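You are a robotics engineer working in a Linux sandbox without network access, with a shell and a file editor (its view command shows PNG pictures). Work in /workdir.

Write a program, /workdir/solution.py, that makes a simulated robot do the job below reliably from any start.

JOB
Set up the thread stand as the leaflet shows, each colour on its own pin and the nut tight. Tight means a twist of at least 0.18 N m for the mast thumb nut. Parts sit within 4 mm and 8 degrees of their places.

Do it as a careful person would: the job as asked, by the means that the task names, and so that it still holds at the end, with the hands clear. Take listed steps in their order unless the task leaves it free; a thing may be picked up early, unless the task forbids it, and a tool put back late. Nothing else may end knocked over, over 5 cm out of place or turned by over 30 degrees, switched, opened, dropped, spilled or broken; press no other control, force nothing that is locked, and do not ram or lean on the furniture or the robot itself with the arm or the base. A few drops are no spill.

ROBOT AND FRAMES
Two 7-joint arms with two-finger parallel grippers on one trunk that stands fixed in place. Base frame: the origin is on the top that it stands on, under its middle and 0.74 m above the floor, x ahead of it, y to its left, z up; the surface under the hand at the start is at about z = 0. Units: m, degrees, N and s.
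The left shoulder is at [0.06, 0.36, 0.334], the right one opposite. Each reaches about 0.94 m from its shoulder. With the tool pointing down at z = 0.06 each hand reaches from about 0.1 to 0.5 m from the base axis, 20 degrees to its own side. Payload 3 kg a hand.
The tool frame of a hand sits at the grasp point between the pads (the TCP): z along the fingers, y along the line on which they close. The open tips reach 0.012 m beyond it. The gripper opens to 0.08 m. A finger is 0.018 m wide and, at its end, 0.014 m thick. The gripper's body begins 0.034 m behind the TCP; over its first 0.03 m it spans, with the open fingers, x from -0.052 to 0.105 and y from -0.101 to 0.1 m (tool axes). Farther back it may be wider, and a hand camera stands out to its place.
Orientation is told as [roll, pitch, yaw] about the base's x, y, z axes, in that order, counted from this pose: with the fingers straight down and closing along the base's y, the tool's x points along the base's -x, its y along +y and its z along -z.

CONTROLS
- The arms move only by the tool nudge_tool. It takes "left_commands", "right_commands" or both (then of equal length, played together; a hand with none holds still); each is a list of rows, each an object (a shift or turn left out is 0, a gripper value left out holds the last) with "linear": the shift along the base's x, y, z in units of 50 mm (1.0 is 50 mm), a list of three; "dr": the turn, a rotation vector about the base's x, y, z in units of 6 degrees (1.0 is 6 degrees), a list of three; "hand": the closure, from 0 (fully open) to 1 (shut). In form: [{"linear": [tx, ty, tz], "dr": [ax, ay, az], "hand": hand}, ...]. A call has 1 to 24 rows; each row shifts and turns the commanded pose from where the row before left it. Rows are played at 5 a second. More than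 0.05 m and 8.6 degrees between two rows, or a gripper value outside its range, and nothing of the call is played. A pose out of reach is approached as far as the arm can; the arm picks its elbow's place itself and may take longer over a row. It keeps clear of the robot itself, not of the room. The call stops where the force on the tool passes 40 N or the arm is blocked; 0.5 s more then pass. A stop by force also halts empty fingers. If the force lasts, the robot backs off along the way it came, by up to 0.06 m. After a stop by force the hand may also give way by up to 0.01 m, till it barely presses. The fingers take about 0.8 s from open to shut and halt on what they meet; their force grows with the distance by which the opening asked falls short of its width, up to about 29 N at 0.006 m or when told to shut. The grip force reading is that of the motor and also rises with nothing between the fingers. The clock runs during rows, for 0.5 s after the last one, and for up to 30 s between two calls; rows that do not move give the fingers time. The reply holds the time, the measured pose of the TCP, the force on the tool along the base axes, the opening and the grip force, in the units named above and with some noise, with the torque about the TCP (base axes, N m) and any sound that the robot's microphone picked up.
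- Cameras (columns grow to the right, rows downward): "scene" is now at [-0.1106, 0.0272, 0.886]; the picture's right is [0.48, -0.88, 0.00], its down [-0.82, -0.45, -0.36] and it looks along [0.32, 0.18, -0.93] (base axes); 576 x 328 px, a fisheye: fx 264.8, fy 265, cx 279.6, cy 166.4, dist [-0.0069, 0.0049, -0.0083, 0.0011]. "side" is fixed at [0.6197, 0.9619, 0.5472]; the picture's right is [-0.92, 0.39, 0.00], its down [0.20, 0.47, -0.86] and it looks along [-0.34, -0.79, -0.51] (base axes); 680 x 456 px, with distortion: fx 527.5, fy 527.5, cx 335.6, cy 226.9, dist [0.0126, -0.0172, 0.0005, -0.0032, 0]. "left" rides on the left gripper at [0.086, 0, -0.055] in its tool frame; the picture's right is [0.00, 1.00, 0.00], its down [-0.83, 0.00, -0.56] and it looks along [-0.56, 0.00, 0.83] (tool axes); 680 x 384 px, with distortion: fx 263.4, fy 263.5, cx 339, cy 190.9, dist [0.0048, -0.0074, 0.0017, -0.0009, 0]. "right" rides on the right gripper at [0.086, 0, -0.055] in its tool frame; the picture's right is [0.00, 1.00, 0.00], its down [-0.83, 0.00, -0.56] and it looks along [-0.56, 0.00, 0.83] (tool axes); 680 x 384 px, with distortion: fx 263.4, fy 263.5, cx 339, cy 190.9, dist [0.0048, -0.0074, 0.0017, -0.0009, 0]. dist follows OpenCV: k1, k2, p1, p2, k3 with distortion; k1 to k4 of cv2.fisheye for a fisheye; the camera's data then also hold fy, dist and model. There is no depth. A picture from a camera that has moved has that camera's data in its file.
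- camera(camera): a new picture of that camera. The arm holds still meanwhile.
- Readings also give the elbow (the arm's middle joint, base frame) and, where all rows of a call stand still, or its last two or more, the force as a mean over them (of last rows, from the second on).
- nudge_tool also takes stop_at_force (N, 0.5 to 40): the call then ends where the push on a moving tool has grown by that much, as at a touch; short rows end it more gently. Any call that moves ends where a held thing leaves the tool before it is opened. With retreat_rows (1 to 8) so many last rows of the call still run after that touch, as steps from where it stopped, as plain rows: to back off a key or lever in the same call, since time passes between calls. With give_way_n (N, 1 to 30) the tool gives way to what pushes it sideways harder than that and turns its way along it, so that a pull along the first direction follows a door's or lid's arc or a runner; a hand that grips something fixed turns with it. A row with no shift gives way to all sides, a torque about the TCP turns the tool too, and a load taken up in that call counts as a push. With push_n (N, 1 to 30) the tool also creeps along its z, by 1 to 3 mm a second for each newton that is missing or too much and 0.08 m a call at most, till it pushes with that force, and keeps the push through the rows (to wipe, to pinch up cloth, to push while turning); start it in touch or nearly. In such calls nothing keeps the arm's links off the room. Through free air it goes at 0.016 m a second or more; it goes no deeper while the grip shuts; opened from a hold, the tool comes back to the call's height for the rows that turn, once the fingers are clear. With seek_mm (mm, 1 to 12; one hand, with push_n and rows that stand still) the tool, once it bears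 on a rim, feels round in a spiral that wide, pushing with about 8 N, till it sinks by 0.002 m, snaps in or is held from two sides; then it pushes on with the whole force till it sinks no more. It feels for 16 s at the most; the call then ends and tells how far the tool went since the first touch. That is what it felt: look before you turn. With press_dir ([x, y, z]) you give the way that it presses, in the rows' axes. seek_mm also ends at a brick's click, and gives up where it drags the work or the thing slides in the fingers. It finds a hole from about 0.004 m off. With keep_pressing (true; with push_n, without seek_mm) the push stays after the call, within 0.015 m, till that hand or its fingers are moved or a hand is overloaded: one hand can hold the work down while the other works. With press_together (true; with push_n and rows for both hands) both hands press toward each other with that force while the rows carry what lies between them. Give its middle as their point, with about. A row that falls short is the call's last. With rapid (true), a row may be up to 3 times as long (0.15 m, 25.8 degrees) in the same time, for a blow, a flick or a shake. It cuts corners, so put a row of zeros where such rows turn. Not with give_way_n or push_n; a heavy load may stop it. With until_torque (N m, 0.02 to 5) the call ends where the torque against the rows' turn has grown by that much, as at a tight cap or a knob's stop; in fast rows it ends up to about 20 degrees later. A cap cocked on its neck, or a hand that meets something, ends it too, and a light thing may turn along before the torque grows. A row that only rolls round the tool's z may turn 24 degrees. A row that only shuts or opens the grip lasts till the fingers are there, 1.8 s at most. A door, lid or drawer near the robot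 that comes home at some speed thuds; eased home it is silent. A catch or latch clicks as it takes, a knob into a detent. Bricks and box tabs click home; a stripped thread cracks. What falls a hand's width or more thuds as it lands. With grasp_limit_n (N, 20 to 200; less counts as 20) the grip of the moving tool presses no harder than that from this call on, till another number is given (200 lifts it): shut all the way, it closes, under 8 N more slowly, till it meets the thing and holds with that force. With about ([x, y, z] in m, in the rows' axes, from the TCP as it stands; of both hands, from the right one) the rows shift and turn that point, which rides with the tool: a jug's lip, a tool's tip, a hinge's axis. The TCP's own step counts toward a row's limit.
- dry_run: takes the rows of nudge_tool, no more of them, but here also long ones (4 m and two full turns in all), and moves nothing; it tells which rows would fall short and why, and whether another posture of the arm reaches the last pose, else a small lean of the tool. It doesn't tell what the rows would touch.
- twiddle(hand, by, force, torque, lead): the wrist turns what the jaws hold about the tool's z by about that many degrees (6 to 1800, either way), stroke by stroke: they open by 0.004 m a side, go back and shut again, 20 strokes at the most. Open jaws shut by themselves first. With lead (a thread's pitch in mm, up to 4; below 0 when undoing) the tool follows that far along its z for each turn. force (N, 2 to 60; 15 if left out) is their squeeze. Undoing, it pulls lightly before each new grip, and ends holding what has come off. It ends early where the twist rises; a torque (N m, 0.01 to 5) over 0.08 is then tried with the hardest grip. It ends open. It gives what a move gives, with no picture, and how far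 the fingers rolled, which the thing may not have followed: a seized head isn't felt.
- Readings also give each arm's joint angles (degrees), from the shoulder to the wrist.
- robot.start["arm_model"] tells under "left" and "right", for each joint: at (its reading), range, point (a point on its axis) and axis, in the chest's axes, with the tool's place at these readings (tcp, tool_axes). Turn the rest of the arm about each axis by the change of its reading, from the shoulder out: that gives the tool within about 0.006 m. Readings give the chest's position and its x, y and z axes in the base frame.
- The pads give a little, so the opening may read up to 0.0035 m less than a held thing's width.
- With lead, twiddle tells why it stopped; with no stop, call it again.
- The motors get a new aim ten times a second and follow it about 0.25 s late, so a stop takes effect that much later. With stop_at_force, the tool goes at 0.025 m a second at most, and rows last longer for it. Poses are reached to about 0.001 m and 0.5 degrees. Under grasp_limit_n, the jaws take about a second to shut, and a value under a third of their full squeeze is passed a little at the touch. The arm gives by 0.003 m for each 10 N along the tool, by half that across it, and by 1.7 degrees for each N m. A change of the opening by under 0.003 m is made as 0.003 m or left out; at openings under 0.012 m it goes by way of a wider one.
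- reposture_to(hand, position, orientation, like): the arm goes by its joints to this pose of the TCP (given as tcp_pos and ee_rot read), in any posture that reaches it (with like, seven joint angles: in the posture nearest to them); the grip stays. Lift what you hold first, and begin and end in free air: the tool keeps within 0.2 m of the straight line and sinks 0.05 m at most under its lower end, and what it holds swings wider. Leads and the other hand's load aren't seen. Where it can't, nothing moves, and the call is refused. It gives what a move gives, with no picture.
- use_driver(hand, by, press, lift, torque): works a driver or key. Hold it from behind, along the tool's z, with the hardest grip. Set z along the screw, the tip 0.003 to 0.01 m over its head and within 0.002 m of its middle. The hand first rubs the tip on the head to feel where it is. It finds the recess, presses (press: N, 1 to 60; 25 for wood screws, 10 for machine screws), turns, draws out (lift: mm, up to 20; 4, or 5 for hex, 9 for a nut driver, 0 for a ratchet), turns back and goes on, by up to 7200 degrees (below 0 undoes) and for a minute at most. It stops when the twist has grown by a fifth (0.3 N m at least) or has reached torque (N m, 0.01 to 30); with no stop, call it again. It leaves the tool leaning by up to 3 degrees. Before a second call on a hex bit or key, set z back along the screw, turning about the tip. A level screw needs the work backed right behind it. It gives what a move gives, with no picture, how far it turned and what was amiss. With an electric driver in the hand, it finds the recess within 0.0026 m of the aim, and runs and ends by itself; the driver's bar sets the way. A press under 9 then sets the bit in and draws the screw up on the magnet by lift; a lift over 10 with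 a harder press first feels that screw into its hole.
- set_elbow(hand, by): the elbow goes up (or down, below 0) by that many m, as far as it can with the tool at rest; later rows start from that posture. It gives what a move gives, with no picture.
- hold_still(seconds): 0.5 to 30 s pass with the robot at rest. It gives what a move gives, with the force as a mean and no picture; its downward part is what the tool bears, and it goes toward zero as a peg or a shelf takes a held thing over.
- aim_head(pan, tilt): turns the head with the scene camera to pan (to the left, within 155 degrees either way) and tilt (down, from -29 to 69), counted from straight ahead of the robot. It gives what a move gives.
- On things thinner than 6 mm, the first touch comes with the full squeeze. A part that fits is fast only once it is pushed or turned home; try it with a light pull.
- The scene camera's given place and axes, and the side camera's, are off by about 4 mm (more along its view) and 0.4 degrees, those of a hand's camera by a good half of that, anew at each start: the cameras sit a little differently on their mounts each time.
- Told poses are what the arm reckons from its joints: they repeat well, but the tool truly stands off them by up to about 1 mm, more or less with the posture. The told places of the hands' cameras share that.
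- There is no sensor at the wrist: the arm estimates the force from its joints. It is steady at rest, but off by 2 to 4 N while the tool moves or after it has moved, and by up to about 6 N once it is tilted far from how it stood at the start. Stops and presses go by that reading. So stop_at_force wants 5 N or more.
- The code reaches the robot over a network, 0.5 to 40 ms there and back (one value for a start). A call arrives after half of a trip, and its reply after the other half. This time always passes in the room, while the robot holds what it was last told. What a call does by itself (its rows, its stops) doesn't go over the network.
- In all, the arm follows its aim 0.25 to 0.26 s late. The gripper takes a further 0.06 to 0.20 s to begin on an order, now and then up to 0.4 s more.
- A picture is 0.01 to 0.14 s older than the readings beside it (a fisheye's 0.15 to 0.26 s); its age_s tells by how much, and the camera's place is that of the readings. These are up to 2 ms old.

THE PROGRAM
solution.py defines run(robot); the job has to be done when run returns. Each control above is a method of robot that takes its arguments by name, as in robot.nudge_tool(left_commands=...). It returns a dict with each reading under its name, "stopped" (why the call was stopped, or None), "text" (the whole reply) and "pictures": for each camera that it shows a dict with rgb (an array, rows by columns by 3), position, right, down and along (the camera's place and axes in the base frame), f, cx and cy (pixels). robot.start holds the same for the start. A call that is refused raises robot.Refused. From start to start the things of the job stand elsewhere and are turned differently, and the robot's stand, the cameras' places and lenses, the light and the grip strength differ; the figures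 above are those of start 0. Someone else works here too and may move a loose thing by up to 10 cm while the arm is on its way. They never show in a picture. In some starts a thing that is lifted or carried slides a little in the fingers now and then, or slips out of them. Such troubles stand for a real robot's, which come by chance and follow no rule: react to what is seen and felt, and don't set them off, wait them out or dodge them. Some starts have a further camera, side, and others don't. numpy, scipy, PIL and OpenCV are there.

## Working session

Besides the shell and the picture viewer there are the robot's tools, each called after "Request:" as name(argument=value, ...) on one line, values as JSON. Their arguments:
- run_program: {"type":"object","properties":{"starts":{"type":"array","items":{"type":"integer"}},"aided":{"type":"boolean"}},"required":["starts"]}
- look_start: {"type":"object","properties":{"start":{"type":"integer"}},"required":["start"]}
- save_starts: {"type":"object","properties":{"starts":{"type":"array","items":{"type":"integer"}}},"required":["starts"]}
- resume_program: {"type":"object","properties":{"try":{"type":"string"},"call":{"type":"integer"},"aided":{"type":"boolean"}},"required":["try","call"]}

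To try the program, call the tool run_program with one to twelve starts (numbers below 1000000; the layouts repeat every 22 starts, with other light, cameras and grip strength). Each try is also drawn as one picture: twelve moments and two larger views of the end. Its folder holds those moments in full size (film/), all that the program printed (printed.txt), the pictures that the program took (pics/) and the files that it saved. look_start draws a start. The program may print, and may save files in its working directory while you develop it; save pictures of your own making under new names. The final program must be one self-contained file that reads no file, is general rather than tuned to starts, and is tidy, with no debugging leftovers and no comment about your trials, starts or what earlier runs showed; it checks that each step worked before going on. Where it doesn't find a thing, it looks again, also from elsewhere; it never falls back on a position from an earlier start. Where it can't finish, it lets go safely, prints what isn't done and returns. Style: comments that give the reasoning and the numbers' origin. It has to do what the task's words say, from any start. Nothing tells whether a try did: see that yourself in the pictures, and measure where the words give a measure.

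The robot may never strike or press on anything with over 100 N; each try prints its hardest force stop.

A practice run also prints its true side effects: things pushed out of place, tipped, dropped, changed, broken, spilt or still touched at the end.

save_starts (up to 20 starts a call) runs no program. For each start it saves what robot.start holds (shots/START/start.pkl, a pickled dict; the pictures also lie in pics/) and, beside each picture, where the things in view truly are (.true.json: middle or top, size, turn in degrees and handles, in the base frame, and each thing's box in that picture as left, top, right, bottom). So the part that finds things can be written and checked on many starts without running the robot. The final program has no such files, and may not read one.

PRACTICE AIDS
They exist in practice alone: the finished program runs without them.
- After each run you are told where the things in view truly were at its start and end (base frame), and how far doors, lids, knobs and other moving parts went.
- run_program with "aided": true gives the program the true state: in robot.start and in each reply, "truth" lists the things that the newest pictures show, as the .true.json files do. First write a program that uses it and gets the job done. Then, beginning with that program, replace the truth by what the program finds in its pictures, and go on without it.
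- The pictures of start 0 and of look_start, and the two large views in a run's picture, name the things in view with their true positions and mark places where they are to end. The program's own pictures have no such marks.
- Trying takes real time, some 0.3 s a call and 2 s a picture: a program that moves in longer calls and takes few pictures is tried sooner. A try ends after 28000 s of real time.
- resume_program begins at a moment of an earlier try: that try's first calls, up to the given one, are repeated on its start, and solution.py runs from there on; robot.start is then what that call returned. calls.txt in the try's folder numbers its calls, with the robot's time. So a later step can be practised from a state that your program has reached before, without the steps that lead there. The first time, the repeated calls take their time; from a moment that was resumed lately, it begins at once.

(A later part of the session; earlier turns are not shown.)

```bash
cd /workdir/dev; cat src/9b_job.py
```

```text
# ------------------------------------------------------------------- the job

HOVER = 0.012  # a part is aimed from this far over its pin
# Where to try, in units of a seat's play along the tool's x and y. The camera judges x worst.
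MISSES = np.array([(0, 0), (1, 0), (-1, 0), (0, 1), (0, -1), (2, 0), (-2, 0)])
DODGES = 0.7 * np.array([(1, 0), (-1, 0), (0, 1), (0, -1), (1, 1), (-1, -1), (1, -1), (-1, 1)])
SHORT = 7 * MM  # a part may stop so far short on its pin: the fingertips reach 4 mm below a guide arm
STARTED = 5 * MM  # the nut is on its thread once it is so far down the stud
LET_FALL = 6 * MM  # the most that a part is let fall onto the table
BRUSH = 4 * MM  # the step by which the room asked for is lessened, where there is no other way
HAND_SPAN = 0.17  # a part further off than this is in no hand's way
GOOD_ENOUGH = 3.3  # the cost of a plan that needs no bettering
SPARE_TRIES = 36  # for each step: one slip may cost a search, a neighbour cleared away and three turnings over
IN_VAIN = 12  # after so many tries in a row that lift nothing, a part counts as out of reach
TWIST, LEAST_TWIST = 0.3, 0.22  # N m: asked for, and accepted; the job wants 0.18

Plan = namedtuple('Plan', 'cost way hand part width takes seat goals tips')


class Unfinished(Exception):
    """The job can't go on."""


class Job(Watch):
    def __init__(self, robot):
        super().__init__(robot)
        self.tried = Counter()  # a way that has failed gives way to others
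        self.origin = None  # where the load was taken from
        self.tight = False

    # ---- choosing what to do

    def effort(self, hand, part, options, cloud, level=0.0):
        """The cost of this hand's best stance for one of the options; infinite if it has none."""
        idle = other_hand(hand)
        planner = Planner(self.world, hand, self.parked.get(idle, self.posture(idle)), part)
        stances = planner.stances(options, cloud, level, enough=1)
        return stances[0][0] if stances else np.inf

    def can_take(self, part, holds):
        takes = [take for _, _, width, tools in holds for take in pick_options(self.world, part, tools, width)]
        return any(self.effort(hand, part, takes, hand_points(0.08)[::5]) < np.inf for hand in HANDS)

    def best_plan(self, part, holds, seat, goals, tips=(0,), to_beat=np.inf):
        """The cheapest way to take the part in one of the holds and put it at one of the goal poses."""
        best, (drop, level) = None, (seat.drop, goals[0][2, 3] + seat.entry) if seat else (LET_FALL, 0)
        for cost, hold, width, tools in holds:
            if cost + 1 > to_beat:
                break
            takes = pick_options(self.world, part, tools, width)
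            puts = takes and place_options(self.world, part, goals, hold, width, drop, tips)
            cloud = np.r_[hand_points(width)[::5], carry(inverse(hold), part.shape.bulk)]
            for hand in HANDS if puts else ():
                way = part.shape, *np.round(part.middle[:2] / 0.04), hand, round(cost, 2), hold[0, 2] > 0, width
                if self.tried[way] > 1 + self.world.brush / BRUSH:  # other means come before a third try
                    continue
                across = ramp(part.middle[1] * (1 if hand == 'right' else -1), 0.05, 0.35)  # into the other arm's half
                total = cost + 1.5 * self.tried[way] + 0.3 * (hand != self.hand) + 3 * across
                if total < to_beat:
                    total += self.effort(hand, part, takes, cloud)
                if total < to_beat:
                    total += self.effort(hand, part, puts, cloud, level)
                if total < to_beat:
                    best, to_beat = Plan(total, way, hand, part, width, takes, seat, goals, tips), total
        return best

    def poses_on(self, seat):
        return [self.place_of(seat) @ spin for spin in spins(SPINS.get(seat.shape, 36))]

    def direct_plan(self, part, seat, to_beat=np.inf):
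        holds = grips(part)
        if seat.shape is NUT:  # it is turned about the tool's own axis
            holds = [grip for grip in holds if grip[1][2, 2] < -0.999]
        return self.best_plan(part, holds, seat, self.poses_on(seat), to_beat=to_beat)

    def pairs(self, seats):
        """Which loose parts may go to which of these seats."""
        parts = self.loose(seats[0].shape)
        if seats[0].shape is not CONE:
            return [(part, seats[0]) for part in parts]
        which, where = linear_sum_assignment([[thread_misfit(part, seat.name) for seat in seats] for part in parts])
        return [(parts[index], seats[other]) for index, other in zip(which, where)]

    def on_stand(self, part):
        points = carry(inverse(self.known(BASE)[0].pose) @ part.pose, part.shape.bulk)
        return abs(points[:, :2]).max(axis=1).min() < PIN_PITCH * MM + CONE.radius

    def choose(self, seats):
        """A part that has fallen onto the stand comes first, or others would be put on top of it. Else
        the easiest one does: that clears the way for the others. If there is no other way, the
        hand may brush the bin or the dish, which are light and give way by those few mm; and at the
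        bottom of a move, it is left to the controller how near the robot's own parts it may come."""
        pairs, best = self.pairs(seats), None
        pairs = [(part, seat) for part, seat in pairs if self.on_stand(part)] or pairs
        for self.world.brush in np.arange(4) * BRUSH:
            for part, seat in pairs:
                best = self.direct_plan(part, seat, best.cost if best else np.inf) or best
                if best and best.cost < GOOD_ENOUGH:
                    break
            for detour, (part, seat) in product((self.staging_plan, self.clearing_plan), pairs):
                best = best or detour(part, seat)
            if best:
                return best
        # The least sure one may lie otherwise than it seemed to: it is sought anew.
        self.world.forget(min((part for part, _ in pairs), key=lambda part: part.score))
        raise Mishap(f'no way is found to take a {seats[0].shape.name}')

    def free_spots(self, part):
        """Places on the mast's board or on the bare table beside it, the roomiest first."""
        base, board = self.known(BASE)[0], self.world.floors[1:]
        spots = np.array([(x, y, 0.0) for x in np.arange(0.2, 0.53, 0.02)
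                          for y in np.arange(self.world.rest.pose[1, 3] - 0.08, base.pose[1, 3] + 0.05, 0.02)])
        off_board = plane_distances(spots, board)[:, 0, [0, 1, 3, 4]].max(axis=1)
        spots[:, 2] = np.where(off_board < 0, BOARD_TOP, 0)
        spots = spots[abs(off_board) > part.shape.radius + 0.01]
        room = plane_distances(spots + UP * 4 * MM, self.world.obstacles(part)).max(axis=2).min(axis=1)
        off_shoulder = cdist(spots[:, :2], [arm.shoulder[:2] for arm in self.world.arms.values()]).min(axis=1)
        cramped = ramp(off_shoulder, 0.34, 0.31)  # there the elbow can't fold enough for a hand that points down
        order = np.argsort(-np.minimum(room, 0.1) + 0.1 * np.hypot(spots[:, 0] - 0.38, spots[:, 1]) + 0.05 * cramped)
        chosen = []
        for spot in spots[order][room[order] > part.shape.radius + 0.015]:
            if all(np.linalg.norm(spot - other) > 0.05 for other in chosen):
                chosen.append(spot)
        return chosen[:6]

    def righting_plan(self, part, spot):
        """Stand the part up at the spot; or, from its head, lay it on its side there. Near the table
        the hand leans through 70 degrees at most, so the part tips over the last 20 by itself."""
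        if upturned(part):
            sides = [shifted(side, spot) for side in resting_poses(part.shape, [FALLEN[part.shape][0] + 20])]
            return self.best_plan(part, grips(part), None, [side @ spin for side in sides[::2] for spin in spins(36)])
        return self.best_plan(part, grips(part), None, standing_poses(spot), TIPS.get(part.shape, (0,)))

    def staging_plan(self, part, seat):
        """A part that no one grip brings to its seat is first put down where one does. If it
        can't be stood up at once, it is laid in the open, facing a way from which it can."""
        def cost_from(frame, planner, aim):
            real, part.pose = part.pose, frame
            onward, part.pose = planner(part, aim), real
            return onward.cost if onward else np.inf

        holds = any_grips(self.world, part)
        if not self.can_take(part, grips(part) + holds):
            return None
        spots = []
        for spot in self.free_spots(part):
            if cost_from(pose(spot), self.direct_plan, seat) < np.inf:
                spots.append(spot)
                plan = self.righting_plan(part, spot)
                if plan:
                    return plan
        for spot in spots if holds else ():
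            goals = lying_poses(self.world, part, spot)
            costs = np.array([cost_from(goal, self.righting_plan, spot) for goal in goals])
            plan = costs.min(initial=np.inf) < np.inf and self.best_plan(part, holds, None, goals[costs < costs.min() + 2])
            if plan:
                return plan
        return None

    def clearing_plan(self, part, seat):
        """If it is loose neighbours that keep the hand from the part, the nearest is moved away."""
        others = [other for shape in (NUT, SPACER, HOLDER, PAD, CONE) for other in self.loose(shape)
                  if other is not part and distance(other.pose, part.pose) < HAND_SPAN]
        everything, self.world.parts = self.world.parts, [known for known in self.world.parts if known not in others]
        would_help = others and (self.direct_plan(part, seat) or self.staging_plan(part, seat))
        self.world.parts = everything
        for other in sorted(others, key=lambda other: distance(other.pose, part.pose)) if would_help else ():
            for spot in self.free_spots(other):
                plan = np.linalg.norm(spot - part.middle) > HAND_SPAN + 0.02 and self.righting_plan(other, spot)
                if plan:
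                    return plan
        return None

    # ---- taking and putting

    def take(self, plan):
        """Look from the station and again from just over the part, so that a part that is being
        moved shows as two pictures that disagree; then grip it and lift it."""
        part, planned = plan.part, plan.part.pose
        top = carry(planned, part.shape.bulk)[:, 2].max()
        self.use(plan.hand)
        self.width = plan.width
        self.release()
        hold = inverse(planned) @ self.approach(plan.takes, level=top)
        views, above = [], self.tool
        for last in (False, True):
            if not views or not inside(carry(self.tool, LENS[None]), self.world.cloths)[0]:
                views.append(self.look())
                self.watch(views[-1])
            others = self.in_view(part)
            if distance(part.pose, planned) < 6 * MM:
                settle(part, views, others, self.world)
            moved = distance(part.pose, planned) > 6 * MM or angle_between(part.pose[:3, 2], planned[:3, 2]) > 6 * DEG
            newest, shown = support(part, views[-1:], others, slack=2)
            if part.score < (FOUND if moved else DOUBTFUL) or (shown > 0.3 and newest < GONE / 2):
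                self.world.forget(part)
                raise Mishap(f'a {part.shape.name} is not where it was')
            tool = part.pose @ hold  # a part that tilts a little more than it seemed to may take the hand too low
            tool = shifted(tool, UP * max(0, 1.5 * MM - room_left(carry(tool[None], self.cloud), self.world.floors)[0]))
            room = room_left(carry(leg(self.tool, tool, 0.015), self.cloud), self.world.obstacles(part)).min()
            if moved or room < 0:
                raise Mishap(f'things have changed round a {part.shape.name}')
            goal = tool if last else between(tool, above, ramp(top + 0.024, tool[2, 3], above[2, 3]))
            if not self.feel_to(goal) and distance(self.tool, goal) > 3 * MM:
                raise Mishap(f'the hand met something on its way down to a {part.shape.name}')
        self.set_gap(0)
        if abs(self.gap - plan.width) > (0.25 if plan.seat else 0.6) * plan.width + 3 * MM:
            self.release()
            raise Mishap(f'the jaws did not get hold of a {part.shape.name}')
        if not plan.seat:  # jaws that come askew turn the part square to them
            self.width = min(self.width, self.gap + 5 * MM)
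        self.grasp = self.hold = centred(part.shape, inverse(part.pose) @ self.tool)
        self.load, self.origin = part, part.pose
        if not self.feel_to(shifted(self.tool, above[:3, 3] - tool[:3, 3]), force=20):
            self.feel_to(tool)
            self.release()
            raise Mishap(f'the {part.shape.name} does not come free')

    def put_down(self, goals, tips):
        part = self.load
        tool = self.approach(place_options(self.world, part, goals, self.hold, self.width, LET_FALL, tips))
        view = self.look()
        view.screens = np.r_[view.screens, part.solids()]
        self.watch(view)
        if room_left(carry(leg(self.tool, tool, 0.015), self.cloud), self.world.obstacles(part)).min() < 0:
            raise Mishap('the spot is no longer free')
        self.feel_to(shifted(tool, UP * 0.015))
        self.feel_to(shifted(tool, -UP * 2 * MM), 2 * MM)
        self.release()
        if tilt(part.pose) < 30 * DEG:  # it falls square onto its foot
            part.pose = levelled(part.pose)
        part.pose = shifted(part.pose, UP * (lowest(Part(part.shape, goals[0])) + SAG - lowest(part)))
        self.feel_to(shifted(self.tool, UP * 0.03))

    def aimed(self, seat, end, height, miss=(0, 0)):
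        """The tool pose that holds the load at a height over its seat; end tells how it is turned."""
        tool = self.carrier(seat).pose @ at_height(end, seat.local[2, 3] + height) @ self.hold
        across = tool[:3, 1] * [1, 1, 0]
        return shifted(tool, seat.play * (miss[0] * np.cross(UP, across) + miss[1] * across))

    def look_from_aside(self, seat):
        """The load hides its pin, so the first picture is taken from a step aside. The mast's top
        is too small to tell its distance by one picture: it is seen from either side."""
        here, solids, views = self.tool, self.world.obstacles(self.load), []
        for steps in [(0.04, 0.02), (-0.04, -0.02)] if seat.carrier is MAST else [(0.03, -0.03, 0.015, -0.015)]:
            asides = [shifted(here, here[:3, 1] * [1, 1, 0] * step) for step in (*steps, 0)]
            room = room_left(carry(np.array(asides), self.cloud), solids)
            self.feel_to(asides[np.minimum(room, 0.01).argmax()])
            views.append(self.look_at_load())
        self.watch(views[-1])
        self.track(seat, views)
        self.feel_to(here)
        return views

    def aim(self, seat, end, asides):
        """Hover over the pin till a picture shows load and pin in line."""
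        for _ in range(4):
            hover = self.aimed(seat, end, seat.entry + HOVER)
            if np.linalg.norm((hover - self.tool)[:2, 3]) > 0.015:
                raise Mishap(f'the seat of the {seat.name} has moved')
            if not self.feel_to(at_height(hover, max(hover[2, 3], self.tool[2, 3]))) or not self.feel_to(hover):
                raise Mishap(f'the {seat.name} met something over its seat')
            self.track(seat, [*asides, self.look_at_load()])
            if distance(self.aimed(seat, end, seat.entry + HOVER), self.tool) < 2 * MM:
                return
        raise Mishap(f'the {seat.name} does not come to rest over its seat')

    def height_over(self, seat):
        return (inverse(self.place_of(seat)) @ self.load.pose)[2, 3]

    def lower(self, seat, height, step, **options):
        """Go along the seat's axis till the load is at this height over it."""
        shift = self.place_of(seat)[:3, 2] * (height - self.height_over(seat))
        self.move(leg(self.tool, shifted(self.tool, shift), step), **options)

    def thread(self, seat, end, miss):
        """Lower the load onto its pin, as far as the hand can follow. False if it has met the rim instead."""
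        self.feel_to(self.aimed(seat, end, seat.entry + 3 * MM, miss))
        self.lower(seat, seat.entry - 5 * MM, 2 * MM, stop_at_force=TOUCH)
        if seat.shape is NUT:
            return self.start_thread(seat)
        least = end[2, 3] - seat.local[2, 3]
        for options in [{'stop_at_force': TOUCH}] + [{'stop_at_force': 12, 'give_way_n': 3}] * 3:  # if it binds, the pin guides the hand
            before = self.height_over(seat)
            if least + SHORT < before < seat.entry - 2 * MM:
                self.lower(seat, least + MM, GENTLE, **options)
            if 'give_way_n' in options and self.height_over(seat) > before - 2 * MM:
                break
        enough = max(least, seat.drop) + SHORT
        for dodge in DODGES if seat.carrier is MAST else ():  # it may have passed the stud and stand on the tenon
            if enough < self.height_over(seat) < seat.entry - 5 * MM:
                self.feel_to(self.aimed(seat, end, self.height_over(seat) + 2 * MM, miss + dodge))
                self.lower(seat, least + MM, GENTLE, stop_at_force=TOUCH)
        return self.height_over(seat) < enough

    def start_thread(self, seat):
        """A light push while it turns centres the nut on the stud's tip and starts the thread."""
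        spare = self.world.arms[self.hand].limits[1, 6] - self.posture(self.hand)[6] - 15 * DEG
        rows = int(np.clip(spare / (12 * DEG), 1, 20))
        self.nudge([{'dr': [0, 0, -2]}] * rows, push_n=5)
        if self.height_over(seat) < seat.entry - STARTED:
            return True
        self.lower(seat, seat.entry + HOVER, 0.01, stop_at_force=TOUCH)
        self.nudge([{'dr': [0, 0, 2]}] * rows)
        return False

    def bring(self, seat):
        """Take the load to its seat and lower it on."""
        part = self.load
        options = place_options(self.world, part, self.poses_on(seat), self.hold, self.width, seat.drop)
        wound_back = (lambda posture: posture[6]) if seat.shape is NUT else None
        tool = self.approach(options, level=self.place_of(seat)[2, 3] + seat.entry, extra_cost=wound_back)
        end = inverse(self.carrier(seat).pose) @ tool @ inverse(self.hold)
        asides = self.look_from_aside(seat)
        for miss in MISSES:
            self.aim(seat, end, asides)
            if self.thread(seat, end, miss):
                return
            print(f'The {seat.name} has met the rim of its seat.')
        self.feel_to(shifted(self.tool, UP * HOVER))
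        raise Mishap(f'the {seat.name} does not go on')

    def put_on(self, seat):
        part = self.load
        try:
            self.bring(seat)
        except Mishap as mishap:
            if self.load or np.linalg.norm((part.pose - self.place_of(seat))[:2, 3]) > 0.008 or seat.shape is NUT:
                raise
            print(f'It may have fallen into place: {mishap}.')
            self.world.parts.append(self.world.lost.pop(part.shape))
        self.release()
        seat.part = part
        if seat.shape is NUT:
            self.tighten(seat)
        self.check(seat)

    def tighten(self, seat):
        """Run the nut down stroke by stroke, with the tool on the stud's axis, up to the twist."""
        place = self.place_of(seat)
        height = (inverse(place) @ seat.part.pose)[2, 3] + GRIPS[NUT][0][0] * MM
        self.feel_to(pose(place[:3, 3] + height * place[:3, 2], self.tool[:3, :3]))
        for _ in range(8):  # a call makes about 2.5 turns, and the stud has 6 left
            stopped = self.call('twiddle', hand=self.hand, by=1800, lead=1.0, torque=TWIST) or ''
            slipping = re.search(r'at about ([0-9.]+) N m', stopped)
            self.tight = 'rose to the torque' in stopped or bool(slipping) and float(slipping[1]) >= LEAST_TWIST
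            if self.tight or 'nothing' in stopped:
                break
        self.set_gap(0.05)

    def check(self, seat):
        """Draw the hand off and see that the part is home; if not, it counts as loose again."""
        part, place = seat.part, self.place_of(seat)
        part.pose = place
        top = place[2, 3] + max(seat.entry, part.shape.height)
        self.feel_to(at_height(self.tool, max(self.tool[2, 3], top + 0.024)), force=12)
        views = [self.look()]
        self.track(seat, views)
        if not self.sits(seat, views):
            views += self.views_round(place[:3, 3], 0.22)
            self.track(seat, views)
            if not self.sits(seat, views):
                seat.part = None
                if seat.shape is NUT and (self.tight or distance(part.pose, place) < seat.entry - STARTED):
                    raise Unfinished('the nut has stuck on its thread')  # a pull at it would draw the mast out
                if part.score < FOUND:
                    self.world.forget(part)
                raise Mishap(f'the {seat.name} is not home')

    # ---- the whole

    def set_aside(self):
        """Put the load down on a free spot, standing if the grip allows it or else as it hangs; or back."""
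        part = self.load
        spots = self.free_spots(part)
        for goals, tips in ([(standing_poses(spot), TIPS.get(part.shape, (0,))) for spot in spots]
                            + [(lying_poses(self.world, part, spot), (0,)) for spot in spots] + [([self.origin], (0,))]):
            try:
                self.put_down(goals, tips)
            except Mishap as mishap:
                print(f'Elsewhere: {mishap}.')
            if not self.load:
                return
        raise Unfinished(f'there is nowhere to put the {part.shape.name}')

    def deliver(self, plan):
        for tries_left in (2, 1, 0):
            try:
                return self.put_on(plan.seat) if plan.seat else self.put_down(plan.goals, plan.tips)
            except Mishap as mishap:
                if not self.load or not tries_left:
                    raise
                print(f'Once more: {mishap}.')
        return None

    def do_step(self, seats):
        last_lift = 0
        for count in range(SPARE_TRIES + len(seats)):
            wanting = [seat for seat in seats if seat.part is None]
            if not wanting or count - last_lift > IN_VAIN:
                break
            try:
                self.world.margins[:] = MARGINS
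                if self.astray:
                    self.hunt_stand()
                shape = wanting[0].shape
                self.hunt(shape, len(wanting) if shape is CONE else 1)  # the colours are told apart by comparing them
                plan = self.choose(wanting)
                self.tried[plan.way] += 1
                self.take(plan)
                last_lift = count
                self.deliver(plan)
            except Mishap as mishap:
                print(f'Once more: {mishap}.')
                if self.load:
                    self.set_aside()
        if any(seat.part is None for seat in seats):
            raise Unfinished('the tries are used up')

    def do(self):
        self.survey()
        for seats in self.steps:
            self.do_step(seats)

    def finish(self):
        """Let go of any load, get both hands clear, and say what isn't done."""
        for action in (self.set_aside, self.park):
            try:
                if self.load or action == self.park:
                    action()
            except (Unfinished, Mishap) as reason:
                print(f'At the end: {reason}.')
        left = [seat.name for seat in self.seats if seat.part is None] + ['tightening the nut'] * (not self.tight)
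        print(f'Not done: {", ".join(left)}.' if left else 'The thread stand is set up, and its nut is tight.')


def run(robot):
    job = Job(robot)
    try:
        job.do()
    except (Unfinished, Mishap) as reason:
        print(f'Stopping: {reason}.')
    job.finish()
```

```bash
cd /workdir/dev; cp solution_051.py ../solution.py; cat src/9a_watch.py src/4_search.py
```

```text
# ------------------------------------------------------------- keeping watch

# In the order in which they are searched for: what is tall hides what is low.
COUNTS = {BASE: 1, MAST: 1, CONE: 4, HOLDER: 4, ARM: 2, PAD: 4, NUT: 1, SPACER: 1}
GONE, DOUBTFUL = 0.3, 0.4  # a part that the picture supports less than this is not, or may not be, where it was
STRIPS = {'right': (-0.42, -0.22, -0.02), 'left': (0.08, 0.3, 0.52)}  # y of the overview's pictures
# The threads, on a cone's shoulder: brightness against the table, and blue against green.
THREADS = {'black cone': (0.19, 1.05), 'green cone': (0.29, 0.61), 'khaki cone': (0.66, 0.71), 'white cone': (0.9, 1.0)}
SHOULDER = Shape.circle(18.5, 101.6, count=24)[0]
# How far a part may be from where it is thought to be: in the jaws (tool's axes), the mast in its
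# socket, and a part on its pin.
IN_HAND = [1.5 * MM, MM, 1.5 * MM, 0.5 * DEG, 2 * DEG, DEG]
IN_SOCKET = [1.5 * MM, 1.5 * MM, 0.7 * MM, 0.5 * DEG, 0.5 * DEG, 2 * DEG]
ON_PIN = [1.5 * MM, 1.5 * MM, 4 * MM, DEG, DEG, 4 * DEG]
# Where fits begin (mm): for a load, along the tool's x and z; for the mast's top, along its x and y.
SLIDES = [(0, 0), (0, 4), (4, 0), (-4, 0), (0, -4), (0, 8), (0, 14), (0, 20), (0, 27), (0, 34)]
SWAYS = [(0, 0), (2.5, 0), (-2.5, 0), (0, 2.5), (0, -2.5)]


def around(point, reach):
    return point[0] - reach, point[0] + reach, point[1] - reach, point[1] + reach


def thread_misfit(cone, name):
    level, blue = np.median(cone.tints, axis=0) if cone.tints else THREADS[name]
    return (np.log(level / THREADS[name][0]) / 0.3) ** 2 + ((blue - THREADS[name][1]) / 0.08) ** 2


class Watch(Rig):
    """Finds the parts, and keeps track of them."""

    def __init__(self, robot):
        super().__init__(robot)
        self.steps = leaflet()
        self.seats = [seat for step in self.steps for seat in step]
        self.overviews = 0
        self.astray = False  # the stand has been missed at its place

    def known(self, shape):
        return [part for part in self.world.parts if part.shape is shape]

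    def loose(self, shape):
        return [part for part in self.known(shape) if all(seat.part is not part for seat in self.seats)]

    def carrier(self, seat):
        return self.known(seat.carrier)[0]

    def place_of(self, seat):
        return self.carrier(seat).pose @ seat.local

    def in_view(self, part):
        """What may hide a part; a load is among each picture's own screens."""
        return [other for other in self.world.parts + self.world.screens if other is not part and other is not self.load]

    def relocate(self, part, frame):
        """All that is on the stand moves with the base, and what is on the mast with that."""
        change = frame @ inverse(part.pose)
        for seat in self.seats:
            if seat.part and part.shape in (BASE, seat.carrier):
                seat.part.pose = change @ seat.part.pose
        part.pose = frame

    def views_from(self, stations):
        """A picture from each list of alternative tool poses, as far as the arm gets there."""
        views = []
        for tools in stations:
            try:
                self.go_to_any(tools)
                views.append(self.look())
            except Mishap as mishap:
                print(f'A picture is left out: {mishap}')
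        return views

    def overview(self, hand, pitch):
        """Pictures of this hand's half of the table, from other places each time."""
        dx, dy = -0.05 * np.sin(2.4 * self.overviews), 0.06 * np.sin(1.3 * self.overviews)
        x = 0.5 - 0.18 * pitch / 20 + dx
        self.use(hand)
        self.set_gap(0.08)
        strips = sorted(STRIPS[hand], key=lambda y: abs(y - self.tool[1, 3]))
        return self.views_from([[viewpoint((x + ahead, share * y + dy, 0), 0.41 - pitch * MM + higher, pitch=pitch)
                                 for share in (1, 0.85) for ahead in (0, 0.05) for higher in (0, 0.03)]
                                for y in strips])

    def overviews_by_both(self):
        """Steeply down, which shows the flat parts best; aslant, for the tall ones; and back toward the robot."""
        pitches = (20, 0, 40)
        rows = [{pitch: self.overview(hand, pitch) for pitch in sorted(pitches)} for hand in (self.hand, other_hand(self.hand))]
        self.overviews += 1
        return [view for pitch in pitches for row in rows for view in row[pitch]]

    def views_round(self, point, away):
        """Two pictures of a spot, with the hand turned far apart; or, near the robot, from over either side."""
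        return self.views_from([[viewpoint(point, away + more, side * yaw) for more in (0, 0.05, 0.1) for yaw in (60, 80, 40, 20)]
                                + [viewpoint(point + [0.03, side * aside, 0], 0.35, pitch=34) for aside in (0.12, 0.06)]
                                for side in (1, -1)])

    def find(self, shape, views, area=TABLE, leaning=False):
        """Add those parts of a shape that are missing, as far as the pictures show them."""
        count, others, found = COUNTS[shape] - len(self.known(shape)), self.in_view(None), []
        if shape in (CONE, ARM):  # these are laid out on the left: those pictures first, to save time
            views = sorted(views, key=lambda view: view.camera is not self.cameras['left'])
        # A leaning part is sought only near where one was lost. In a single picture, too much passes for one.
        for tilts in filter(None, [(0,), FALLEN.get(shape), leaning and LEANING.get(shape)][:len(views)]):
            doubt = shape is NUT and tilts is FALLEN[NUT]  # from afar, a nut on its side passes for a standing one
            if count and (doubt or sum(part.score > SURE for part in found) < count):
                found = distinct(found + search(shape, count, views, others, self.world, area, tilts))[:count]
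        if found and shape in self.world.lost:
            found[0].tints = self.world.lost.pop(shape).tints
        for part in found:  # seen from afar, a part may seem to be sunk into the table
            sunk = min(0, room_left(carry(part.pose[None], part.shape.bulk), self.world.floors)[0])
            part.pose = shifted(part.pose, -UP * sunk)
        self.world.parts += found
        for view in views if shape is CONE else []:
            self.note_threads(view)

    def note_threads(self, view):
        for cone in self.loose(CONE):
            spots = carry(cone.pose, SHOULDER)
            spots = spots[view.sees(spots, solids_of(self.world.parts))]
            if len(spots) > 8 and tilt(cone.pose) < 20 * DEG:
                rgb = np.median(view.colours(spots), axis=0) + 1
                cone.tints.append((rgb.mean() / view.light, rgb[2] / rgb[1]))

    def calibrate(self, away, views):
        """Fit each camera's offset on its mount, together with the base, which it sees from two more
        sides for this. Those pictures are added to the views."""
        base = self.known(BASE)[0]
        for hand in (self.hand, other_hand(self.hand)):
            self.use(hand)
            for view in self.views_round(base.middle, away):
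                self.watch(view)
                views.append(view)
            own = [view for view in views if view.camera is self.cameras[hand]]
            fit(base, own, self.in_view(base), LEVEL, (8, 6, 4, 3, 2, 2),
                prior=at_height(levelled(base.pose), 0), camera=self.cameras[hand])

    def find_mast(self, views):
        """Its rest stands at the back, well to the right of the base. Straight edges of other things
        may pass for it, so it has to be borne out from two more sides."""
        area, refuted = (0.3, TABLE[1], TABLE[2], self.known(BASE)[0].pose[1, 3] - 0.12), []
        for _ in range(3):
            for mast in search(MAST, 1, views, self.world.parts + refuted, self.world, area):
                self.use('right')
                near, rest = self.views_round(mast.middle, 0.28), Part(RACK, mast.pose)
                if near and settle(mast, near, self.world.parts + [rest], self.world)[0] > FOUND:
                    self.world.parts.append(mast)
                    self.world.furnish(mast)
                    return
                refuted.append(mast)

    def survey(self):
        """Find the base and calibrate on it; find the mast, which tells where the furniture is;
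        calibrate from nearer by; and find the rest."""
        for self.hand in HANDS:  # a hand may start close to the wall or low over the mast
            self.feel_to(pose([min(self.tool[0, 3], 0.5), self.tool[1, 3], 0.29], self.tool[:3, :3]))
        self.use(other_hand(self.hand))
        while not self.known(MAST):
            if self.overviews == 3:
                raise Unfinished('the base or the mast was not found')
            views = self.overviews_by_both()
            of_base = views.copy()
            self.find(BASE, views)
            if self.known(BASE):
                self.calibrate(0.38, of_base)  # from there, the hand is over all that might be in the way
                self.find_mast(sorted(views, key=lambda view: view.tool[2, 2]))  # the slanting views first
        self.calibrate(0.25, of_base)
        for _ in range(2):
            for shape in COUNTS:
                self.find(shape, views)
            if len(self.world.parts) == sum(COUNTS.values()) or self.overviews > 1:
                break
            views = self.overviews_by_both()

    def hunt(self, shape, wanted):
        """Look for a part where it was lost; and all over the table, if fewer are at hand than are wanted."""
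        if shape in self.world.lost:
            spot = self.world.lost[shape].middle * [1, 1, 0]
            spot[0] = np.clip(spot[0], 0.2, 0.5)
            self.use('left' if spot[1] > 0 else 'right')
            self.set_gap(0.08)
            above = [viewpoint(spot + [ahead, 0, 0], away, pitch=34) for away in (0.33, 0.38) for ahead in (0, 0.05)]
            self.find(shape, self.views_from([above]) + self.views_round(spot, 0.3), around(spot, 0.2), leaning=True)
        up_to_wall = TABLE[0], self.world.rest.pose[0, 3] + WALL, *TABLE[2:]  # it may have rolled
        for _ in range(2):
            if len(self.loose(shape)) < wanted:
                self.find(shape, self.overviews_by_both(), up_to_wall)
        if len(self.loose(shape)) < wanted:
            raise Unfinished(f'a {shape.name} was not found')

    def hunt_stand(self):
        """Look all over the table for the base, which takes along all that is on it."""
        base, self.astray = self.known(BASE)[0], False
        others = [part for shape in COUNTS for part in self.loose(shape) if part is not base]
        for again in search(BASE, 1, self.overviews_by_both(), others, self.world):
            self.relocate(base, again.pose)

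    def watch(self, view):
        """Follow those loose things in the picture that someone has moved."""
        for part in [part for shape in COUNTS for part in self.loose(shape) if part is not self.load]:
            if distance(part.pose, view.pose) > 0.42:
                continue
            others = self.in_view(part)
            score, shown = best_fit(Part(part.shape, part.pose), [view], others, [(part.pose, LEVEL, 0)], (5, 3, 2), 1.3)
            if shown > 0.5 and score < DOUBTFUL:
                for again in search(part.shape, 1, [view], others, self.world, around(part.middle, 0.13)):
                    if again.score > score + 0.25:
                        self.relocate(part, again.pose)
        self.note_threads(view)

    def sighting(self, part, views, starts, spread, needed=True):
        """Where close pictures show a part of the stand; None if they show too little of it."""
        probe, trials = Part(part.shape, None), [(start, spread, 0) for start in starts]
        score, shown = best_fit(probe, views, self.in_view(part), trials, (8, 5, 3, 2, 2), 1.5, enough=0.75)
        self.astray = needed and score < GONE and shown > 0.3 * len(views)
        if self.astray:
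            raise Mishap(f'the {part.shape.name} is not where it was')
        return probe.pose if score > GONE and shown > 0.25 else None

    def track(self, seat, views):
        """Fit the base to close pictures; and for a seat on the mast, which has play in its socket,
        also the mast. Once a guide arm hides it, that arm's middle tells where its top is."""
        base = self.known(BASE)[0]
        frame = self.sighting(base, views, [levelled(base.pose)], LEVEL, needed=seat.carrier is BASE)
        if frame is not None:
            self.relocate(base, frame)
        if seat.carrier is MAST:
            socket, *arms = [other for other in self.seats[:self.seats.index(seat)] if other.shape in (MAST, ARM)]
            upright = self.place_of(socket)
            mark, start = (arms[-1].part, upright @ arms[-1].local) if arms else (socket.part, upright)
            sways = [pose(np.array([x, y, 0]) * MM, about_z(yaw * DEG)) for yaw in (0, 2.5, -2.5) for x, y in SWAYS]
            frame = self.sighting(mark, views, [start @ sway for sway in sways], IN_SOCKET)
            if frame is not None:
                self.relocate(socket.part, shifted(upright, (frame - start)[:3, 3]) if arms else frame)

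    def look_at_load(self):
        """A picture, from which the load's place in the jaws is measured: it may have slid."""
        view, tool = self.look(), self.tool
        # The foam pads squash; the fingers' own pads give 1.4 mm on them.
        part = Part(PAD.squeezed(self.gap + 1.4 * MM, self.grasp[:3, 1]) if self.load.shape is PAD else self.load.shape, None)
        slides = [pose(np.array([x, 0, z]) * MM, about_y(angle * DEG))
                  for angle in (0, 8, -8, 16, -16) for x, z in SLIDES]
        holds = [self.grasp, self.hold] + [self.grasp @ inverse(slide) for slide in slides[1:]]
        trials = [(tool @ inverse(hold), (tool[:3, :3], IN_HAND), 0.05 * (index == 0)) for index, hold in enumerate(holds)]
        self.load.score, _ = best_fit(part, [view], [], trials, (8, 5, 3, 2, 2), slack=1.5, enough=SURE)
        if part.score < GONE:
            raise Mishap(f'the {part.shape.name} is not seen in the jaws')
        self.load.pose, self.hold = part.pose, inverse(part.pose) @ tool
        view.screens = np.r_[view.screens, part.solids()]
        return view

    def sits(self, seat, views):
        """Fit the seat's part, at any height on its pin. True if it is home: within the job's 4 mm,
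        or well within them by a single picture, which can't tell a shift from a change of height."""
        part, place = seat.part, self.place_of(seat)
        trials = [(shifted(place, UP * height), ON_PIN, 0.1 * (height == 0))
                  for height in np.arange(0, seat.entry, 5 * MM)]
        score, _ = best_fit(part, views, self.in_view(part), trials, (6, 4, 3, 2), 1.5, enough=SURE)
        if score < GONE or distance(part.pose, place) > (4 if len(views) > 1 else 2.5) * MM:
            return False
        part.pose = place
        return True
# -------------------------------------------------------------------- search

TILE = 0.09  # the table is searched in squares; a part looks much the same within one
TABLE = (0.02, 0.62, -0.72, 0.78)  # x and y ranges of the table's front part, where things are laid out
BOARD_TOP, SLAT_TOP = 8 * MM, 15 * MM  # most parts are laid out on two boards, the guide arms on slats
SAG = MM  # the arms reckon everything about this much too high
# How far a fit may shift and turn a part.
RESTING = [0.02, 0.02, 0.005, 8 * DEG, 8 * DEG, 10 * DEG]
STANDING = [0.02, 0.02, 0.5 * MM, 0.1 * DEG, 0.1 * DEG, 10 * DEG]
LEVEL = [0.02, 0.02, MM, 0.3 * DEG, 0.3 * DEG, 10 * DEG]
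SQUARE = [0.02, 0.02, 0.5 * MM, 0.1 * DEG, 0.1 * DEG, 0.1 * DEG]
FOUND, SURE = 0.52, 0.65  # a part's support is 0.6 to 0.95; clutter reaches 0.3, rarely 0.5
# The tilts, in degrees, of a part that has fallen over (tipped by its taper; the nut may also rest on
# the rims of collar and knob), and of one that leans on something.
FALLEN = {HOLDER: (97, 180), CONE: (95, 180), MAST: (90,), SPACER: (90,), NUT: (90, 59, 180)}
LEANING = {PAD: (15, 30, 45), HOLDER: (25, 55, 75, 115), CONE: (20, 60, 80, 110), SPACER: (30, 60),
           MAST: (20, 50, 65, 80, 100, 115), ARM: (8, 18, 30, 45, 60), NUT: (30, 120, 150)}


def resting_poses(shape, tilts):
    """The part at these tilts and facing every way, on z = 0 and with its colour over the origin."""
    step = {BASE: 4, ARM: 3, MAST: 3, CONE: 10}.get(shape, 15)  # degrees, for a miss of 3 mm at its ends
    ways = []
    for angle in tilts:
        span = 360 if angle % 180 or shape is BASE else 180 if shape is ARM else 1
        ways += [about_z(yaw * DEG) @ about_y(angle * DEG) for yaw in range(0, span, step)]
    middle = shape.spots.mean(axis=0) if shape is BASE else UP * shape.height / 2
    return [pose([*-(axes @ middle)[:2], -(shape.bulk @ axes[2]).min()], axes) for axes in ways]


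def candidates(shape, ways, view, area, world):
    """The best places of each tile by the coarse search in one view, as (score, pose)."""
    found, eye = [], view.pose[:3, 3]
    layers = view.search_layers()
    low = {BASE: 0, ARM: 12 * MM}.get(shape, 5 * MM)  # near enough to the table and the boards
    raised = 12 * MM if shape in world.lost else 0.02  # only a part that has been lost may lie on the bare plate
    for x in np.arange(area[0] + TILE / 2, area[1] + TILE / 2, TILE):
        for y in np.arange(area[2] + TILE / 2, area[3] + TILE / 2, TILE):
            for level in [low] + [level for level in world.levels([x, y], TILE / 2) if level > raised]:
                corners = np.r_[Shape.corners(TILE / 2, TILE / 2, level, (x, y)), [[x, y, level]]]
                pixels = view.pixels(carry(inverse(view.pose), corners))
                if (not view.inside(pixels).any() or np.hypot(x - eye[0], y - eye[1]) > 1.4 * (eye[2] - level)
                        or inside(corners, world.fixtures).all()):
                    continue
                if shape.colour in ('red', 'blue'):  # rare colours: most tiles can be passed over
                    near, far = np.clip([pixels.min(axis=0) - 30, pixels.max(axis=0) + 30], 0, 9999).astype(int)
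                    if layers[BINS + COLOURS.index(shape.colour), near[1]:far[1], near[0]:far[0]].max(initial=0) < 0.5:
                        continue
                best = []
                for way in ways:
                    part = Part(shape, shifted(way, [x, y, level]))
                    shifts, scores = slide(view, part, TILE / 2, 3 * MM)
                    for _ in range(2):
                        peak = scores.argmax()
                        best.append((scores[peak], part.pose, shifts[peak]))
                        scores[abs(shifts - shifts[peak]).max(axis=1) < 0.022] = 0
                best.sort(key=lambda entry: -entry[0])
                found += [(score, shifted(frame, shift)) for score, frame, shift in best[:4]]
    return sorted(found, key=lambda entry: -entry[0])


def overlap(part, solids):
    """Whether a good share of the part would lie inside these solids."""
    core = 0.7 * part.shape.bulk + 0.3 * UP * part.shape.height / 2
    return part.shape is not BASE and inside(carry(part.pose, core), solids).mean() > 0.15


def lowest(part):
    return carry(part.pose, part.shape.bulk)[:, 2].min()


def levelled(frame):
    axis = frame[:3, 2] * np.sign(frame[2, 2])
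    return pose(frame[:3, 3], turn(np.cross(axis, UP) / np.sinc(angle_between(axis, UP) / np.pi)) @ frame[:3, :3])


def best_fit(part, views, others, trials, reaches=(4, 3, 2, 2), slack=1.0, enough=2.0):
    """Fit from each (start pose, spread, bonus) and keep the best; returns its support. A middling
    fit may have caught a neighbouring edge, so it is enough only after more starts have been tried."""
    best = None
    for index, (start, spread, bonus) in enumerate(trials):
        part.pose = start
        fit(part, views, others, spread, reaches)
        score, shown = support(part, views, others, slack)
        if best is None or score + bonus > best[0]:
            best = score + bonus, part.pose, score, shown
        if best[2] > max(enough, 0.92 - 0.025 * index):
            break
    _, part.pose, part.score, shown = best
    return part.score, shown


def on_level(part, level, eye):
    """The part's pose, moved along the line of sight till it rests on that level."""
    sight = part.middle - eye
    return shifted(part.pose, sight / sight[2] * (level - lowest(part)))


def settle(part, views, others, world):
    """Fit a part that rests somewhere. A picture tells little about its distance, and a flat part's
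    rims are easily mixed up into a false tilt; so it is preferred as standing level on a floor."""
    trials, eye = [(part.pose, RESTING, 0)], views[0].pose[:3, 3]
    levels = [level for level in world.levels(part.middle) if abs(level - lowest(part)) < 0.012]
    if part.shape is BASE:
        trials = [(part.pose, LEVEL, 0)]
    elif part.shape is MAST and part.pose[0, 0] + part.pose[2, 2] > 1.95:  # its rest holds it square to the table
        trials = [(pose([part.pose[0, 3] + ahead, part.pose[1, 3], BOARD_TOP + SAG]), SQUARE, 0) for ahead in (0, 3 * MM, -3 * MM)]
    elif abs(part.pose[2, 2]) > np.cos(25 * DEG):
        favour = max(0.08, 2.4 * MM / part.shape.radius)  # the smaller it is, the less its tilt shows
        ends = [levelled(part.pose)]
        if part.shape is NUT:  # from straight above, it looks much the same on its head
            ends.append(ends[0] @ pose(UP * NUT.height, about_y(np.pi)))
        trials += [(on_level(Part(part.shape, end), level, eye), STANDING,
                    favour - 0.04 * (end is not ends[0]) - abs(level - lowest(part)) / 0.2) for end in ends for level in levels]
    else:
        trials += [(on_level(part, level, eye), RESTING, 0) for level in levels if abs(level - lowest(part)) > 3 * MM]
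    return best_fit(part, views, others, trials, (6, 4, 3, 2), slack=1.5 if part.shape is BASE else 1)


def search(shape, count, views, others, world, area=TABLE, tilts=(0,)):
    """Up to count parts of a shape that are not among the others, best first."""
    ways, found, tried = resting_poses(shape, tilts), [], {view.camera: [] for view in views}
    taken = np.r_[world.fixtures, solids_of(others)]
    least = FOUND if world.rest else 0.8 * FOUND  # base and mast are sought before the cameras are well calibrated
    for view in views:
        budget = 2 * count + 2 + 2 * len(tilts)
        own = [view] + [other for other in views if other.camera is view.camera and other is not view]  # the arms differ by 2 mm
        for score, frame in candidates(shape, ways, view, area, world):
            part = Part(shape, frame)
            if budget == 0 or score < 0.08:
                break
            if (overlap(part, np.r_[taken, solids_of([known for known in found if known.score > SURE])])
                    or any(distance(frame, old) < 5 * MM and abs(frame - old).max() < 0.05 for old in tried[view.camera])):
                continue
            budget -= 1
            tried[view.camera].append(frame)
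            fit(part, [view], others, LEVEL, reaches=(6, 4, 3) if shape is BASE else (3,))
            score, shown = settle(part, own, others, world)
            rests = any(-7 * MM < lowest(part) - level < 0.02 for level in world.levels(part.middle, 0.05))
            if (score > least and shown > min(1.15, 0.5 * len(own)) and rests and not overlap(part, taken)
                    and angle_between(part.pose[:3, 2], frame[:3, 2]) < 25 * DEG):
                found.append(part)
        found = distinct(found)
        if sum(part.score > SURE for part in found) >= count:
            break
    return found[:count]


def distinct(parts):
    """The parts, best first, without those that stand where a better one does."""
    kept = []
    for part in sorted(parts, key=lambda part: -part.score):
        if not any(np.linalg.norm(part.middle - known.middle) < 0.018 or overlap(part, known.solids()) for known in kept):
            kept.append(part)
    return kept
```

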